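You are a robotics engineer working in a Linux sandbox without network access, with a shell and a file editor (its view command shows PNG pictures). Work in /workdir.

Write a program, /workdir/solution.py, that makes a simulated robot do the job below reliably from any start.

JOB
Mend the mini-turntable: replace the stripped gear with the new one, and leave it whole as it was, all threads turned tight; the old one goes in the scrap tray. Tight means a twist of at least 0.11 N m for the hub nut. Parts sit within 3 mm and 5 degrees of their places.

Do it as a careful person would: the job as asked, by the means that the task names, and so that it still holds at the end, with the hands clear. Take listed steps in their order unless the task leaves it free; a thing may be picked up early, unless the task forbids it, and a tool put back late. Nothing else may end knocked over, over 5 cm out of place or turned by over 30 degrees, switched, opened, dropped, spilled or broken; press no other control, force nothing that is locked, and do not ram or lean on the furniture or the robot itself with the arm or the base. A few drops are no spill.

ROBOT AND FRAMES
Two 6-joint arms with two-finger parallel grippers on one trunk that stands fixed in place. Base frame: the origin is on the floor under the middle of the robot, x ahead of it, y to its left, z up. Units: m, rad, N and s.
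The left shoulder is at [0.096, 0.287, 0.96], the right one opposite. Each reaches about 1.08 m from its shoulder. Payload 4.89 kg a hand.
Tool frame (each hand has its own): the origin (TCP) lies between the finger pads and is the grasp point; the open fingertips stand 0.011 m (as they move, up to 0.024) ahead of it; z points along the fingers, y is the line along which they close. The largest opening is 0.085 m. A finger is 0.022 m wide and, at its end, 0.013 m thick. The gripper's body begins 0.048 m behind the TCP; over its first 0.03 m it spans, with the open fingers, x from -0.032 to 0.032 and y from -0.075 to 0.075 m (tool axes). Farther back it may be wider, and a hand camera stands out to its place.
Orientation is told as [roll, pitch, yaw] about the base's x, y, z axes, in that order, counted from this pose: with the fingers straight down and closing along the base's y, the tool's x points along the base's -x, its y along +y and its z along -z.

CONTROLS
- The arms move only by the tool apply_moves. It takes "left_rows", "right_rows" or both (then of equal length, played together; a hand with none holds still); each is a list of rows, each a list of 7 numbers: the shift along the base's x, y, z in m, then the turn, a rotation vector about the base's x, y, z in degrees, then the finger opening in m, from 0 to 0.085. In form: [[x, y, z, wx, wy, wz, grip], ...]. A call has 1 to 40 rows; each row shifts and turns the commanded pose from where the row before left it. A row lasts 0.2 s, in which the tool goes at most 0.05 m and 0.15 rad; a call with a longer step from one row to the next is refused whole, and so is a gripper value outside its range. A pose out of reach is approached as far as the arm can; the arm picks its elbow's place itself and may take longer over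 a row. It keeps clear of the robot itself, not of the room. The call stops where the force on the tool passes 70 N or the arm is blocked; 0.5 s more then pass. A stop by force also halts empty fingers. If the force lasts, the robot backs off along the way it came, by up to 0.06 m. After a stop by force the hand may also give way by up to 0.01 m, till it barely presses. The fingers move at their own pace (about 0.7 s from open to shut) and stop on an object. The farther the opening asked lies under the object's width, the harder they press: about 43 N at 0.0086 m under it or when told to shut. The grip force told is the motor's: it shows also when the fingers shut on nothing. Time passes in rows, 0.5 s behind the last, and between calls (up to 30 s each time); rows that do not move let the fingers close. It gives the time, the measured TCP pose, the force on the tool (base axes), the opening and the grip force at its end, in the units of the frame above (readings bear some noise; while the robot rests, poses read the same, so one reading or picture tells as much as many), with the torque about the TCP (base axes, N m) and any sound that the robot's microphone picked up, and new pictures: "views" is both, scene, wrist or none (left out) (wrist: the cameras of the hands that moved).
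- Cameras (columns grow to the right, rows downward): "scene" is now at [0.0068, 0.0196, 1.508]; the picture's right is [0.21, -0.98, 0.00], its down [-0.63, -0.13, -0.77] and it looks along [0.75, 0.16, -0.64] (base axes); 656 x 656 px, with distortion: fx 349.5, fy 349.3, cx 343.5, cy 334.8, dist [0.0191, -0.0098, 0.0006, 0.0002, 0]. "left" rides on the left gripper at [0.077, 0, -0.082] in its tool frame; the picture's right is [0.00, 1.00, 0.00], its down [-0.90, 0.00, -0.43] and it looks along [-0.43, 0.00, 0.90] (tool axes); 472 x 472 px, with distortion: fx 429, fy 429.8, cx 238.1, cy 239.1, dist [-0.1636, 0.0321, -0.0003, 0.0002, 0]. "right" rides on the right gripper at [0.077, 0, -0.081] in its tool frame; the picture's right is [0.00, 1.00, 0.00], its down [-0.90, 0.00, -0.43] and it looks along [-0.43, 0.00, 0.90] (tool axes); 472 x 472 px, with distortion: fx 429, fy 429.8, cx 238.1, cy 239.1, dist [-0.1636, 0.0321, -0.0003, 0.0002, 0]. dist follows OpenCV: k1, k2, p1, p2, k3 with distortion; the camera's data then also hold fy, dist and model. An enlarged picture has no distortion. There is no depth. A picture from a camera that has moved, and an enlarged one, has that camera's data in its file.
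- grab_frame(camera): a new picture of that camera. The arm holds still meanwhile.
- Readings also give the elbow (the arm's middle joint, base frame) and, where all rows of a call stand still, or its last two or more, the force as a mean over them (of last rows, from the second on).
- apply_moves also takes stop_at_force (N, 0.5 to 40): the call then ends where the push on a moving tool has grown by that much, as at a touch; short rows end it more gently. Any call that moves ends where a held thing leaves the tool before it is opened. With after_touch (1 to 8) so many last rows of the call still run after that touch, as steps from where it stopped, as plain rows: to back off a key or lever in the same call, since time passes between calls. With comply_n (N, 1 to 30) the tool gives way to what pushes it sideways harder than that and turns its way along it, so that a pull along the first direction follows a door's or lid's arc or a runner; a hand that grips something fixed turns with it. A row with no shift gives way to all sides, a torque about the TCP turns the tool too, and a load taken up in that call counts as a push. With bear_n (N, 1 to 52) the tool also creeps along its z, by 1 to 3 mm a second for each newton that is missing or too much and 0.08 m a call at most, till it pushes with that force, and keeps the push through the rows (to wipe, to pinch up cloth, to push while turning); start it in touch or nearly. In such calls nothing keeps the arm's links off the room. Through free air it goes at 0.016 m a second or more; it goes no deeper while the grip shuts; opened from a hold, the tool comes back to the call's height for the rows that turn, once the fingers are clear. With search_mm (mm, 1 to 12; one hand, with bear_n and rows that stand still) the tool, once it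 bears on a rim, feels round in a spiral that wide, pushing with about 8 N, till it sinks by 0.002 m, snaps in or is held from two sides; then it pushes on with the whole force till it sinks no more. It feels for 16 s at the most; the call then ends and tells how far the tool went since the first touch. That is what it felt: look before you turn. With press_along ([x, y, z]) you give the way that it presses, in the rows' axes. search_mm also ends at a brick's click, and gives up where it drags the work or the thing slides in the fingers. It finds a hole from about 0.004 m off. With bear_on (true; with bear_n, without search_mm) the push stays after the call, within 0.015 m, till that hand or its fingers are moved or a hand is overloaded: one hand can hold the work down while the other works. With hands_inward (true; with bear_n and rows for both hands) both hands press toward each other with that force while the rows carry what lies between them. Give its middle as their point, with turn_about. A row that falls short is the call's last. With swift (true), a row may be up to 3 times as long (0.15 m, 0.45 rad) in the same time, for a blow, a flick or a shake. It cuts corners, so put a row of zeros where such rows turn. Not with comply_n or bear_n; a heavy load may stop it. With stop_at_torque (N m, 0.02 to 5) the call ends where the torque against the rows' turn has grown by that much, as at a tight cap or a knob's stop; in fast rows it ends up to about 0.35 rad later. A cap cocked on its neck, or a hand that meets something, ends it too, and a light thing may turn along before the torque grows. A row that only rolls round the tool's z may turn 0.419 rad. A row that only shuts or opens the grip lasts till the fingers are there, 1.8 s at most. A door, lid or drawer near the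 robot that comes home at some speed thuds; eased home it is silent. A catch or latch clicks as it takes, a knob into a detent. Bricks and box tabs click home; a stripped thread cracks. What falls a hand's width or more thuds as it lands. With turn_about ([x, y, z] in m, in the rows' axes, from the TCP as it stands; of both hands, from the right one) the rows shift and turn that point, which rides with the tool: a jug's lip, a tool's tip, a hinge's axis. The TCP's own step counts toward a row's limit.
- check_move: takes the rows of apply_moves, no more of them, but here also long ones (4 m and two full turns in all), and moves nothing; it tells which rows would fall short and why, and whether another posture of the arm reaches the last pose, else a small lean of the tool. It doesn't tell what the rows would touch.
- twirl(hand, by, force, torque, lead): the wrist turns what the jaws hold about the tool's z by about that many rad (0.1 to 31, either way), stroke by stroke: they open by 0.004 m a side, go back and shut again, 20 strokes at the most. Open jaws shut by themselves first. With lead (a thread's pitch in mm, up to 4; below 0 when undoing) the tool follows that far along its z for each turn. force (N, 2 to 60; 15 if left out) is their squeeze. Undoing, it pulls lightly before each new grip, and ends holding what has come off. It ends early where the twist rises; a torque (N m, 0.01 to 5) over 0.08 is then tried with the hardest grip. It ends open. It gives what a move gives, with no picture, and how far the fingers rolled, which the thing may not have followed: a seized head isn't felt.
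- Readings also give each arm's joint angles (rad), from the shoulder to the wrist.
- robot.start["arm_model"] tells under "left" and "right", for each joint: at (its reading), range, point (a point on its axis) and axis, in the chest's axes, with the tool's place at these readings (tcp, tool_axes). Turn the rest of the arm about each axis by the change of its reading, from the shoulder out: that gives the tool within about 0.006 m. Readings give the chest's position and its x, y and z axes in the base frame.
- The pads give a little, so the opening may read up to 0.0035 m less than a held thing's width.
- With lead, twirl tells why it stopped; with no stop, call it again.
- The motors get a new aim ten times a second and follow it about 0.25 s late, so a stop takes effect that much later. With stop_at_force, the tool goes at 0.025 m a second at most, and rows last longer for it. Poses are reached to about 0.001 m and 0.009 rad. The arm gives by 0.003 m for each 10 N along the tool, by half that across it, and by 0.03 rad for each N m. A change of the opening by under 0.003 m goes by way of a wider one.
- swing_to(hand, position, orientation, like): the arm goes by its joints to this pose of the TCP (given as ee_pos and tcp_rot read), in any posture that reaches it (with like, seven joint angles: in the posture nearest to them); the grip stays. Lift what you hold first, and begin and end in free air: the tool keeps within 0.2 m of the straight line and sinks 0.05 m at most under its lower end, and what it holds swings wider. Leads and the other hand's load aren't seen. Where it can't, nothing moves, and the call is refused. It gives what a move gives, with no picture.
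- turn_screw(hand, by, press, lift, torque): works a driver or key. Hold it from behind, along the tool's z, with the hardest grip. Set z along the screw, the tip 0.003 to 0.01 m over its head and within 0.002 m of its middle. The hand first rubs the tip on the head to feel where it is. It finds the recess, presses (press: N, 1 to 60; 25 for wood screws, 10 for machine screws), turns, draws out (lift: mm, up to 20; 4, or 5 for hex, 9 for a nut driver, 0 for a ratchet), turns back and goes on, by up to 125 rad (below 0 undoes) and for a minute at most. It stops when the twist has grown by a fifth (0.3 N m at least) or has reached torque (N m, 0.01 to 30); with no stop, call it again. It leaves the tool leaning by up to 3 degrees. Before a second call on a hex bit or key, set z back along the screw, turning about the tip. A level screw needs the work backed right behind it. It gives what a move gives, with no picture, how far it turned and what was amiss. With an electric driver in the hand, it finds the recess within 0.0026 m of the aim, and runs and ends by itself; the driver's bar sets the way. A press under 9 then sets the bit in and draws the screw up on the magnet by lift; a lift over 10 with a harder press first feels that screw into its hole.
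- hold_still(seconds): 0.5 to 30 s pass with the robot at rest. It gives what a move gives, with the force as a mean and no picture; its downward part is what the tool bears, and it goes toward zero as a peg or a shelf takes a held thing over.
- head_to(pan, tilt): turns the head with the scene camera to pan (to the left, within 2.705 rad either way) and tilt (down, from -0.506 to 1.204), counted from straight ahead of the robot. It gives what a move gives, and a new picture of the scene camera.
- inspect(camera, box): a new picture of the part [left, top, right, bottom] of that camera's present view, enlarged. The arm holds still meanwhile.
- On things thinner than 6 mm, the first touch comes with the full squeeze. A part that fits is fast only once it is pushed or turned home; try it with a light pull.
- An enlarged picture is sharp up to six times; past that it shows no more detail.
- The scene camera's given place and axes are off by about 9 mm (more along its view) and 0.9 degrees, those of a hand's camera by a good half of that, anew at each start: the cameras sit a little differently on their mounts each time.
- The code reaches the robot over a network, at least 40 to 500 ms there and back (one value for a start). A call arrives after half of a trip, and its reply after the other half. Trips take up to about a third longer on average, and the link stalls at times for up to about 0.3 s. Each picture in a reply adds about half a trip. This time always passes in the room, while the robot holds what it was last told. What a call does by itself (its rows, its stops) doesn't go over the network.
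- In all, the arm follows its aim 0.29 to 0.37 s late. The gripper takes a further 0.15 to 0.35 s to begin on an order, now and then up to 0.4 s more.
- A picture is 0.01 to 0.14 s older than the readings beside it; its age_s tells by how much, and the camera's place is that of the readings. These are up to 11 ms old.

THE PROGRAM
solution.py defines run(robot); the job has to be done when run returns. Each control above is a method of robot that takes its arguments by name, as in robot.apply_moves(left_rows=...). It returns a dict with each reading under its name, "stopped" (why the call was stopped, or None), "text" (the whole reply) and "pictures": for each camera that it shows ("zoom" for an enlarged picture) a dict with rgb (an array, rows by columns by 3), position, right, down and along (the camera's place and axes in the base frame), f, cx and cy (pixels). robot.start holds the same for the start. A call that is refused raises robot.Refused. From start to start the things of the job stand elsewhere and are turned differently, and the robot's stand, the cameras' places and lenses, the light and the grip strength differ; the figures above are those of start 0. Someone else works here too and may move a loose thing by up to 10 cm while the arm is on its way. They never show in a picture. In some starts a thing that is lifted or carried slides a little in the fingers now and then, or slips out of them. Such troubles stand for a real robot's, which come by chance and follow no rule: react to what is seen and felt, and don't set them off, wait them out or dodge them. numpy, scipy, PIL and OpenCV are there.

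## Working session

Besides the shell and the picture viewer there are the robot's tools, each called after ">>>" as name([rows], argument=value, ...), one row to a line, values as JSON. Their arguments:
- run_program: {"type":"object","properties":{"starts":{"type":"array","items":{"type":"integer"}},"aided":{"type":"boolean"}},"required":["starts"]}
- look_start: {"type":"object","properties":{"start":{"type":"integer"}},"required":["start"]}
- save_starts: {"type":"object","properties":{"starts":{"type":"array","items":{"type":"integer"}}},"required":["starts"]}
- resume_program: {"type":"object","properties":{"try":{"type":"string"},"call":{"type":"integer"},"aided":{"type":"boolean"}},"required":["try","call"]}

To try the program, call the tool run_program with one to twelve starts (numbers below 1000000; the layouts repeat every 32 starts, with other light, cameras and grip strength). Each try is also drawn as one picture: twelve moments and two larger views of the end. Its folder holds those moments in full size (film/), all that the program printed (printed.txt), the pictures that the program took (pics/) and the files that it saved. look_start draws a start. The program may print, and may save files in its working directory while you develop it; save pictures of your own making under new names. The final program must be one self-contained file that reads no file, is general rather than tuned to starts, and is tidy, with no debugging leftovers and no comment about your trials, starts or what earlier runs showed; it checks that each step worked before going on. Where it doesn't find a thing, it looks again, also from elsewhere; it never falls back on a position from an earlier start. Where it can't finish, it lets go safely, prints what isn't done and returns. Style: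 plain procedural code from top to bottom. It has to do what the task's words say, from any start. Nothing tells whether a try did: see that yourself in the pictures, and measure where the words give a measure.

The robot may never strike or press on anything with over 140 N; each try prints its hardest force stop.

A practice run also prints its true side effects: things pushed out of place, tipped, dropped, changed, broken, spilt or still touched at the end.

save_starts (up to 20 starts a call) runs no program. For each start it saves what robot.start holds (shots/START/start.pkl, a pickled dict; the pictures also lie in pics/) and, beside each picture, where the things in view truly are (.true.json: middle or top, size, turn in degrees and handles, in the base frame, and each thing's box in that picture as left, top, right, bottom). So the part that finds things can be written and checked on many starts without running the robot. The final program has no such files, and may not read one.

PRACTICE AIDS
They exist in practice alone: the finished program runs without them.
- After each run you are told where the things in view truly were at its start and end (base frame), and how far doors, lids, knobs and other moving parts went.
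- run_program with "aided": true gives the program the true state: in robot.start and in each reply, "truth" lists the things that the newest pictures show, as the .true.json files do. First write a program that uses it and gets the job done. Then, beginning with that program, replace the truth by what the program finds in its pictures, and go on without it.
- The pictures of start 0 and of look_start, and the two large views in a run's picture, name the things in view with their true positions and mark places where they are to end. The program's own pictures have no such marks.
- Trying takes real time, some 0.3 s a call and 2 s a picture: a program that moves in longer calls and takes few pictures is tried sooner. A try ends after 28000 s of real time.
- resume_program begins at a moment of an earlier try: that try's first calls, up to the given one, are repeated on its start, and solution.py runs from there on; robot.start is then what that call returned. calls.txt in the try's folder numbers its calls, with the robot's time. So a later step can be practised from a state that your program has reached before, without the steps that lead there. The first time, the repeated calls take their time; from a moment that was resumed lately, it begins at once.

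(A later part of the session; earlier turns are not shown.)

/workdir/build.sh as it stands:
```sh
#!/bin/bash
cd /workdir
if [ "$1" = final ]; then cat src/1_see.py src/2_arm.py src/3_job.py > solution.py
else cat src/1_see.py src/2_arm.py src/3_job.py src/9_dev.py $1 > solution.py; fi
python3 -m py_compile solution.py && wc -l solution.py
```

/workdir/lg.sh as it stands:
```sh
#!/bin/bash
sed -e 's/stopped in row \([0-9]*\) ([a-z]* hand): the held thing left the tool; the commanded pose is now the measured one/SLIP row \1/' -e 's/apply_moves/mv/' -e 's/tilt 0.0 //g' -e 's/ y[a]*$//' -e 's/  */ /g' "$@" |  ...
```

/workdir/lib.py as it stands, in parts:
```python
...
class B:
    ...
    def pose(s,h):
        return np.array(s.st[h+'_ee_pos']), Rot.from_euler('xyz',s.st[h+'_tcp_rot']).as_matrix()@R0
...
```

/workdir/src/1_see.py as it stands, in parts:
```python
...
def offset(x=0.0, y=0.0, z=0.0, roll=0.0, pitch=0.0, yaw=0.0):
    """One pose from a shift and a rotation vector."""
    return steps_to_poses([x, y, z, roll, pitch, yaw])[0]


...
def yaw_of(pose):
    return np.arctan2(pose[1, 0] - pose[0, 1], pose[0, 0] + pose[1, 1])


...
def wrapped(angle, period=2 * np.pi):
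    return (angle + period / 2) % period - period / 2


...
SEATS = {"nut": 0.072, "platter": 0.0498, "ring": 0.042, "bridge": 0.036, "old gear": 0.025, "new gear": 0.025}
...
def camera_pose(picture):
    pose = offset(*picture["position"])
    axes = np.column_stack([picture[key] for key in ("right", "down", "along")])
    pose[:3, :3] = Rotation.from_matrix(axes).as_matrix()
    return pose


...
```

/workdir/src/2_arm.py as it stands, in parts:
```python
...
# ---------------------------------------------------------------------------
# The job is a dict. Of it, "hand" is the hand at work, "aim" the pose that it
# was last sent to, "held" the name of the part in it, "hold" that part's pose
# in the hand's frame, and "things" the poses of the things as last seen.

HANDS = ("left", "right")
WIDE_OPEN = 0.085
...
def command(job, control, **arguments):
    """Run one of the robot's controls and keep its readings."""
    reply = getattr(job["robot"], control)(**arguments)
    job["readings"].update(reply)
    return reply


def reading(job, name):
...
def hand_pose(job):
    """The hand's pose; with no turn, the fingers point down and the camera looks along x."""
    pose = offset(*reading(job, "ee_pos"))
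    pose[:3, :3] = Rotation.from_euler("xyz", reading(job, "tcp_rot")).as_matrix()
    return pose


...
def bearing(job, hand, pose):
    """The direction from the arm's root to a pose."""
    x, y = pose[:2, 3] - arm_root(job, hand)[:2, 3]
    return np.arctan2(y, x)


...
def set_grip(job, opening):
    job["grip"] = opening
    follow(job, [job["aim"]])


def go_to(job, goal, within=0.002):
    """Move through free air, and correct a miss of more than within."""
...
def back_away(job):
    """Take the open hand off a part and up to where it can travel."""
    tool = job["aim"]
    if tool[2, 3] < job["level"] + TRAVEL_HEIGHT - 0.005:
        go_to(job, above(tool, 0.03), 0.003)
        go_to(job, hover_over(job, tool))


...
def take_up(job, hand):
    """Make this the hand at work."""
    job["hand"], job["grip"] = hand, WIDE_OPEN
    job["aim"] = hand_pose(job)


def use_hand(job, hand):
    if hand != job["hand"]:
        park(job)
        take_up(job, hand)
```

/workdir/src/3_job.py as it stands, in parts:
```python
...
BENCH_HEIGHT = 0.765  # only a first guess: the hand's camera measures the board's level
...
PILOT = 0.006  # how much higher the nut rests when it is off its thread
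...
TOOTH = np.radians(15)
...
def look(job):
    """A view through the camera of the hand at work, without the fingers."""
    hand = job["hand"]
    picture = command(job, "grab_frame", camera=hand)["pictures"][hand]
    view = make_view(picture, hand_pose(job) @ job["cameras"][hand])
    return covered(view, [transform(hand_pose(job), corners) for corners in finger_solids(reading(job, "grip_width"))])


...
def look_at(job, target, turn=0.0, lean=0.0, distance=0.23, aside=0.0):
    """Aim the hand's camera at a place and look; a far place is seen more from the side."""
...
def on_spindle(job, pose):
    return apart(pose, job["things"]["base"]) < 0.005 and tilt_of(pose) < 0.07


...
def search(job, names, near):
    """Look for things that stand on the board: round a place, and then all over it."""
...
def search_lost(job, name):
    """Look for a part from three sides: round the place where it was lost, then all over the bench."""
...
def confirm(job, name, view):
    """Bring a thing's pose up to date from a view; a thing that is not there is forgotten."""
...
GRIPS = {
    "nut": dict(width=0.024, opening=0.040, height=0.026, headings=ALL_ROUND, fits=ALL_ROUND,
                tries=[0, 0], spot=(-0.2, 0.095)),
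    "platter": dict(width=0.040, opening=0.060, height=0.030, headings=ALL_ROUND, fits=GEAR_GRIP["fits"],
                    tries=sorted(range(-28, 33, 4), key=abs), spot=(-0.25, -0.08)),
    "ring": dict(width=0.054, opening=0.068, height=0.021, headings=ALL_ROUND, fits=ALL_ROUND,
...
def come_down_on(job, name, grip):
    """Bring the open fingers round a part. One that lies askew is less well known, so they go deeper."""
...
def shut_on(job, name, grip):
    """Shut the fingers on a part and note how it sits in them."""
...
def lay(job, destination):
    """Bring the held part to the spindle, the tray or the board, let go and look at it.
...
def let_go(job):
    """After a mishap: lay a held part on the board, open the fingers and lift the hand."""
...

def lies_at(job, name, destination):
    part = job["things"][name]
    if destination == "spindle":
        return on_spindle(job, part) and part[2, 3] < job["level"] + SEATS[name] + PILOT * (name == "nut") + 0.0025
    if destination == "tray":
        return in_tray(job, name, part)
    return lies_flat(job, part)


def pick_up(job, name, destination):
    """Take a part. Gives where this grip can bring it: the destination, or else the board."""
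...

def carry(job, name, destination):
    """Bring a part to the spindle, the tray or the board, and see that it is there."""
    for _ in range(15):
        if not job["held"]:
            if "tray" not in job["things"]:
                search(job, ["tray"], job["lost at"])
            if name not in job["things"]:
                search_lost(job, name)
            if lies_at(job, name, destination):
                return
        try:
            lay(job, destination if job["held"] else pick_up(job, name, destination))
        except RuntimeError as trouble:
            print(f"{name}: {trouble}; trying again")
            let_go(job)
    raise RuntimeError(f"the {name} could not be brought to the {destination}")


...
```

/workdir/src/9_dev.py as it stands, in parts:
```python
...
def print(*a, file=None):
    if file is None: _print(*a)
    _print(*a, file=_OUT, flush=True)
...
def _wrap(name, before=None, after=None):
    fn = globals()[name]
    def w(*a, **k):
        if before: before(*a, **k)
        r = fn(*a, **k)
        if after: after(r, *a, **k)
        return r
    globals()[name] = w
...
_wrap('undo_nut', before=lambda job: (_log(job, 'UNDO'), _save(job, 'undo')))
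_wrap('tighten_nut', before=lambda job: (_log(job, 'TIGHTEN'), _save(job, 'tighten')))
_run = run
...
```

>>> run_program(starts=[0,1,4,9,10,14,15,19,21,23,27,30], aided=true)

```text
start 0: the program ran to its end; ended at 786 s after 210 calls; force stops 0; side effects: none; picture: runs/025_start0/film.png
truly, at the start (base frame, m): gear middle [0.873, 0.115, 0.781], turned 114.0 degrees; mini-turntable platter middle [0.796, 0.265, 0.826], turned -45.0 degrees; hub nut middle [0.796, 0.265, 0.844], turned -45.0 degrees; scrap tray top [0.99, 0.07, 0.769], turned -45.0 degrees; mini-turntable base middle [0.796, 0.265, 0.807], turned -45.0 degrees; repair board middle [0.781, 0.251, 0.756], turned -45.0 degrees; yellow painting t-shirt middle [0.664, 0.759, 0.784]
truly, at the end (base frame, m): mini-turntable platter middle [0.796, 0.265, 0.826], turned -45.0 degrees; hub nut middle [0.796, 0.265, 0.844], turned -164.0 degrees; stripped gear middle [0.99, 0.073, 0.785], turned 165.0 degrees; scrap tray top [0.99, 0.071, 0.769], turned -45.0 degrees
FORCED DROP nut at 111 mm from the axis
nut: it slipped out of the fingers; trying again
Done: the new gear is in, the hub nut is tight and the old gear lies in the tray.
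real 879 s, cpu 69 s, calls 210

start 1: the program ran to its end; ended at 1164 s after 314 calls; force stops 0; side effects: none; picture: runs/025_start1/film.png
truly, at the start (base frame, m): gear middle [0.874, -0.085, 0.781], turned 144.0 degrees; mini-turntable platter middle [0.796, 0.124, 0.826], turned -45.0 degrees; hub nut middle [0.796, 0.124, 0.844], turned -45.0 degrees; scrap tray top [0.99, -0.071, 0.769], turned -45.0 degrees; mini-turntable base middle [0.796, 0.124, 0.807], turned -45.0 degrees; repair board middle [0.781, 0.109, 0.756], turned -45.0 degrees
truly, at the end (base frame, m): mini-turntable platter middle [0.796, 0.124, 0.826], turned -47.0 degrees; hub nut middle [0.796, 0.124, 0.844], turned 135.0 degrees; stripped gear middle [0.987, -0.07, 0.785], turned -76.0 degrees; scrap tray top [0.99, -0.071, 0.769], turned -45.0 degrees
FORCED DROP ring at 58 mm from the axis
ring: it slipped out of the fingers; trying again
FORCED DROP bridge at 109 mm from the axis
bridge: it slipped out of the fingers; trying again
FORCED DROP old gear at 133 mm from the axis
old gear: it slipped out of the fingers; trying again
bridge: it slipped out of the fingers; trying again
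platter: it has slid in the fingers; trying again
Done: the new gear is in, the hub nut is tight and the old gear lies in the tray.
real 1350 s, cpu 147 s, calls 314

start 4: the program ran to its end; ended at 908 s after 247 calls; force stops 0; side effects: none; picture: runs/025_start4/film.png
truly, at the start (base frame, m): gear middle [0.479, -0.527, 0.781], turned 170.0 degrees; mini-turntable platter middle [0.6, -0.425, 0.826], turned -90.0 degrees; hub nut middle [0.6, -0.425, 0.844], turned -90.0 degrees; scrap tray top [0.595, -0.585, 0.769], turned 10.0 degrees; scrap tray middle [0.595, -0.585, 0.776], turned 10.0 degrees; mini-turntable base middle [0.6, -0.425, 0.807], turned -90.0 degrees; repair board middle [0.58, -0.425, 0.756], turned -90.0 degrees
truly, at the end (base frame, m): mini-turntable platter middle [0.6, -0.424, 0.826], turned -90.0 degrees; hub nut middle [0.6, -0.425, 0.844], turned 173.0 degrees; stripped gear middle [0.594, -0.585, 0.785], turned -80.0 degrees; scrap tray top [0.595, -0.585, 0.769], turned 10.0 degrees; mini-turntable base middle [0.6, -0.425, 0.807], turned -90.0 degrees; repair board middle [0.58, -0.425, 0.756], turned -90.0 degrees; scrap tray middle [0.595, -0.585, 0.776], turned 10.0 degrees
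FORCED DROP platter at 27 mm from the axis
platter: it slipped out of the fingers; trying again
FORCED DROP platter at 61 mm from the axis
platter: it slipped out of the fingers; trying again
FORCED DROP bridge at 63 mm from the axis
bridge: it slipped out of the fingers; trying again
ring: the fingers did not get hold of it; trying again
Done: the new gear is in, the hub nut is tight and the old gear lies in the tray.
real 1115 s, cpu 110 s, calls 247

start 9: the program ran to its end; ended at 1127 s after 330 calls; force stops 0; side effects: none; picture: runs/025_start9/film.png
truly, at the start (base frame, m): gear middle [0.83, -0.18, 0.781], turned -49.0 degrees; mini-turntable platter middle [0.796, 0.053, 0.826], turned -45.0 degrees; hub nut middle [0.796, 0.053, 0.844], turned -45.0 degrees; scrap tray top [0.99, -0.142, 0.769], turned -45.0 degrees; mini-turntable base middle [0.796, 0.053, 0.807], turned -45.0 degrees; repair board middle [0.781, 0.039, 0.756], turned -45.0 degrees
truly, at the end (base frame, m): mini-turntable platter middle [0.796, 0.053, 0.826], turned -46.0 degrees; hub nut middle [0.795, 0.053, 0.844], turned 116.0 degrees; stripped gear middle [0.99, -0.142, 0.785], turned 75.0 degrees; scrap tray top [0.99, -0.142, 0.769], turned -45.0 degrees; yellow painting t-shirt middle [0.664, 0.547, 0.784]
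FORCED DROP ring at 1 mm from the axis
ring: it slipped out of the fingers; trying again
FORCED DROP ring at 28 mm from the axis
ring: it slipped out of the fingers; trying again
FORCED DROP bridge at 50 mm from the axis
bridge: it slipped out of the fingers; trying again
old gear: the fingers did not get hold of it; trying again
Done: the new gear is in, the hub nut is tight and the old gear lies in the tray.
real 1339 s, cpu 173 s, calls 330

start 10: the program ran to its end; ended at 921 s after 250 calls; force stops 0; side effects: none; picture: runs/025_start10/film.png
truly, at the start (base frame, m): gear middle [0.839, -0.107, 0.781], turned -137.0 degrees; mini-turntable platter middle [0.796, 0.124, 0.826], turned -45.0 degrees; hub nut middle [0.796, 0.124, 0.844], turned -45.0 degrees; scrap tray top [0.99, -0.071, 0.769], turned -45.0 degrees; mini-turntable base middle [0.796, 0.124, 0.807], turned -45.0 degrees; yellow painting t-shirt middle [0.664, 0.618, 0.784]; repair board middle [0.781, 0.109, 0.756], turned -45.0 degrees
truly, at the end (base frame, m): mini-turntable platter middle [0.796, 0.124, 0.826], turned -46.0 degrees; hub nut middle [0.796, 0.124, 0.844], turned 154.0 degrees; stripped gear middle [0.988, -0.069, 0.785], turned -135.0 degrees; scrap tray top [0.99, -0.071, 0.769], turned -45.0 degrees
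FORCED DROP old gear at 107 mm from the axis
old gear: it slipped out of the fingers; trying again
FORCED DROP new gear at 48 mm from the axis
new gear: it slipped out of the fingers; trying again
Done: the new gear is in, the hub nut is tight and the old gear lies in the tray.
real 1080 s, cpu 95 s, calls 250

start 14: the program ran to its end; ended at 1126 s after 345 calls; force stops 0; side effects: none; picture: runs/025_start14/film.png
truly, at the start (base frame, m): gear middle [0.835, -0.115, 0.781], turned 3.0 degrees; mini-turntable platter middle [0.831, 0.088, 0.826], turned -45.0 degrees; hub nut middle [0.831, 0.088, 0.844], turned -45.0 degrees; scrap tray top [0.934, -0.056, 0.769], turned 40.0 degrees; yellow painting t-shirt middle [0.7, 0.583, 0.784]; mini-turntable base middle [0.831, 0.088, 0.807], turned -45.0 degrees; repair board middle [0.817, 0.074, 0.756], turned -45.0 degrees
truly, at the end (base frame, m): mini-turntable platter middle [0.83, 0.088, 0.826], turned -46.0 degrees; hub nut middle [0.831, 0.088, 0.844], turned -12.0 degrees; stripped gear middle [0.936, -0.057, 0.785], turned 40.0 degrees; scrap tray top [0.934, -0.056, 0.769], turned 40.0 degrees
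FORCED DROP nut at 69 mm from the axis
nut: it slipped out of the fingers; trying again
FORCED DROP nut at 115 mm from the axis
nut: it slipped out of the fingers; trying again
new gear: the fingers did not get hold of it; trying again
FORCED DROP new gear at 24 mm from the axis
new gear: it slipped out of the fingers; trying again
Done: the new gear is in, the hub nut is tight and the old gear lies in the tray.
real 1360 s, cpu 160 s, calls 345

start 15: the program ran to its end; ended at 970 s after 272 calls; force stops 0; side effects: none; picture: runs/025_start15/film.png
truly, at the start (base frame, m): gear middle [0.88, -0.007, 0.781], turned 28.0 degrees; mini-turntable platter middle [0.796, 0.124, 0.826], turned -45.0 degrees; hub nut middle [0.796, 0.124, 0.844], turned -45.0 degrees; scrap tray top [0.99, -0.071, 0.769], turned -45.0 degrees; mini-turntable base middle [0.796, 0.124, 0.807], turned -45.0 degrees; repair board middle [0.781, 0.109, 0.756], turned -45.0 degrees; yellow painting t-shirt middle [0.664, 0.618, 0.784]; turntable leaflet middle [1.004, 0.359, 0.873], turned -63.0 degrees
truly, at the end (base frame, m): mini-turntable platter middle [0.795, 0.124, 0.826], turned -46.0 degrees; hub nut middle [0.795, 0.124, 0.844], turned -104.0 degrees; stripped gear middle [0.988, -0.072, 0.785], turned -135.0 degrees; scrap tray top [0.99, -0.071, 0.769], turned -45.0 degrees
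FORCED DROP ring at 14 mm from the axis
ring: it slipped out of the fingers; trying again
FORCED DROP bridge at 96 mm from the axis
bridge: it slipped out of the fingers; trying again
new gear: the fingers did not get hold of it; trying again
FORCED DROP new gear at 97 mm from the axis
new gear: it slipped out of the fingers; trying again
Done: the new gear is in, the hub nut is tight and the old gear lies in the tray.
real 1240 s, cpu 130 s, calls 272

start 19: the program ran to its end; ended at 1066 s after 290 calls; force stops 0; side effects: none; picture: runs/025_start19/film.png
truly, at the start (base frame, m): gear middle [0.846, -0.103, 0.781], turned -135.0 degrees; mini-turntable platter middle [0.866, 0.053, 0.826], turned -45.0 degrees; hub nut middle [0.866, 0.053, 0.844], turned -45.0 degrees; scrap tray top [1.061, -0.142, 0.769], turned -45.0 degrees; yellow painting t-shirt middle [0.735, 0.547, 0.784]; mini-turntable base middle [0.866, 0.053, 0.807], turned -45.0 degrees; repair board middle [0.852, 0.039, 0.756], turned -45.0 degrees
truly, at the end (base frame, m): mini-turntable platter middle [0.866, 0.054, 0.826], turned -50.0 degrees; hub nut middle [0.866, 0.053, 0.844], turned -101.0 degrees; stripped gear middle [1.06, -0.143, 0.785], turned 15.0 degrees; scrap tray top [1.061, -0.142, 0.769], turned -45.0 degrees
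FORCED DROP nut at 84 mm from the axis
nut: it slipped out of the fingers; trying again
FORCED DROP platter at 125 mm from the axis
platter: it slipped out of the fingers; trying again
Done: the new gear is in, the hub nut is tight and the old gear lies in the tray.
real 1222 s, cpu 108 s, calls 290

start 21: the program ran to its end; ended at 1097 s after 334 calls; force stops 0; side effects: none; picture: runs/025_start21/film.png
truly, at the start (base frame, m): gear middle [0.867, -0.197, 0.781], turned 73.0 degrees; mini-turntable platter middle [0.796, 0.053, 0.826], turned -45.0 degrees; hub nut middle [0.796, 0.053, 0.844], turned -45.0 degrees; scrap tray top [0.99, -0.142, 0.769], turned -45.0 degrees; yellow painting t-shirt middle [0.664, 0.547, 0.784]; mini-turntable base middle [0.796, 0.053, 0.807], turned -45.0 degrees
truly, at the end (base frame, m): mini-turntable platter middle [0.796, 0.053, 0.826], turned -45.0 degrees; hub nut middle [0.796, 0.053, 0.844], turned -103.0 degrees; stripped gear middle [0.988, -0.139, 0.785], turned -165.0 degrees; scrap tray top [0.99, -0.142, 0.769], turned -45.0 degrees; yellow painting t-shirt middle [0.664, 0.547, 0.784]
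old gear: the fingers did not get hold of it; trying again
bridge: it slipped out of the fingers; trying again
FORCED DROP ring at 0 mm from the axis
ring: it slipped out of the fingers; trying again
ring: it has slid in the fingers; trying again
FORCED DROP ring at 101 mm from the axis
While laying it on the board: it slipped out of the fingers
FORCED DROP ring at 115 mm from the axis
ring: it slipped out of the fingers; trying again
Done: the new gear is in, the hub nut is tight and the old gear lies in the tray.
real 1322 s, cpu 173 s, calls 334

start 23: the program ran to its end; ended at 1031 s after 309 calls; force stops 0; side effects: none; picture: runs/025_start23/film.png
truly, at the start (base frame, m): gear middle [0.894, 0.03, 0.781], turned -11.0 degrees; mini-turntable platter middle [0.796, 0.265, 0.826], turned -45.0 degrees; hub nut middle [0.796, 0.265, 0.844], turned -45.0 degrees; scrap tray top [0.99, 0.07, 0.769], turned -45.0 degrees
truly, at the end (base frame, m): mini-turntable platter middle [0.795, 0.265, 0.826], turned -41.0 degrees; hub nut middle [0.795, 0.265, 0.844], turned -128.0 degrees; stripped gear middle [0.993, 0.072, 0.785], turned 105.0 degrees; scrap tray top [0.99, 0.07, 0.769], turned -45.0 degrees
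FORCED DROP platter at 41 mm from the axis
platter: it slipped out of the fingers; trying again
FORCED DROP old gear at 47 mm from the axis
old gear: it slipped out of the fingers; trying again
FORCED DROP new gear at 130 mm from the axis
new gear: it slipped out of the fingers; trying again
new gear: the fingers met something on their way down; trying again
nut: it has slid in the fingers; trying again
Done: the new gear is in, the hub nut is tight and the old gear lies in the tray.
real 1238 s, cpu 120 s, calls 309

start 27: the program ran to its end; ended at 1035 s after 288 calls; force stops 0; side effects: none; picture: runs/025_start27/film.png
truly, at the start (base frame, m): gear middle [0.848, -0.207, 0.781], turned 59.0 degrees; mini-turntable platter middle [0.796, 0.053, 0.826], turned -45.0 degrees; hub nut middle [0.796, 0.053, 0.844], turned -45.0 degrees; scrap tray top [0.921, -0.083, 0.769], turned 3.0 degrees; mini-turntable base middle [0.796, 0.053, 0.807], turned -45.0 degrees; repair board middle [0.781, 0.039, 0.756], turned -45.0 degrees; yellow painting t-shirt middle [0.664, 0.547, 0.784]; turntable leaflet middle [0.981, 0.343, 0.873], turned -45.0 degrees; scrap tray middle [0.921, -0.083, 0.776], turned 3.0 degrees
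truly, at the end (base frame, m): mini-turntable platter middle [0.796, 0.053, 0.826], turned -45.0 degrees; hub nut middle [0.795, 0.053, 0.844], turned 160.0 degrees; stripped gear middle [0.922, -0.083, 0.785], turned 33.0 degrees; scrap tray top [0.921, -0.083, 0.769], turned 3.0 degrees; yellow painting t-shirt middle [0.664, 0.547, 0.784]
FORCED DROP ring at 101 mm from the axis
ring: it slipped out of the fingers; trying again
FORCED DROP ring at 105 mm from the axis
ring: it slipped out of the fingers; trying again
FORCED DROP old gear at 65 mm from the axis
old gear: it slipped out of the fingers; trying again
Done: the new gear is in, the hub nut is tight and the old gear lies in the tray.
real 1222 s, cpu 115 s, calls 288

start 30: the program ran to its end; ended at 963 s after 255 calls; force stops 0; side effects: none; picture: runs/025_start30/film.png
truly, at the start (base frame, m): gear middle [0.785, -0.019, 0.781], turned 23.0 degrees; mini-turntable platter middle [0.76, 0.159, 0.826], turned -45.0 degrees; hub nut middle [0.76, 0.159, 0.844], turned -45.0 degrees; scrap tray top [0.876, -0.084, 0.769], turned 73.0 degrees; mini-turntable base middle [0.76, 0.159, 0.807], turned -45.0 degrees; repair board middle [0.746, 0.145, 0.756], turned -45.0 degrees; scrap tray middle [0.876, -0.084, 0.776], turned 73.0 degrees
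truly, at the end (base frame, m): mini-turntable platter middle [0.76, 0.158, 0.826], turned -45.0 degrees; hub nut middle [0.76, 0.159, 0.844], turned 7.0 degrees; stripped gear middle [0.875, -0.084, 0.785], turned 103.0 degrees; scrap tray top [0.876, -0.084, 0.769], turned 73.0 degrees
FORCED DROP nut at 111 mm from the axis
nut: it slipped out of the fingers; trying again
FORCED DROP nut at 121 mm from the axis
nut: it slipped out of the fingers; trying again
FORCED DROP ring at 87 mm from the axis
ring: it slipped out of the fingers; trying again
Done: the new gear is in, the hub nut is tight and the old gear lies in the tray.
real 1202 s, cpu 146 s, calls 255
```

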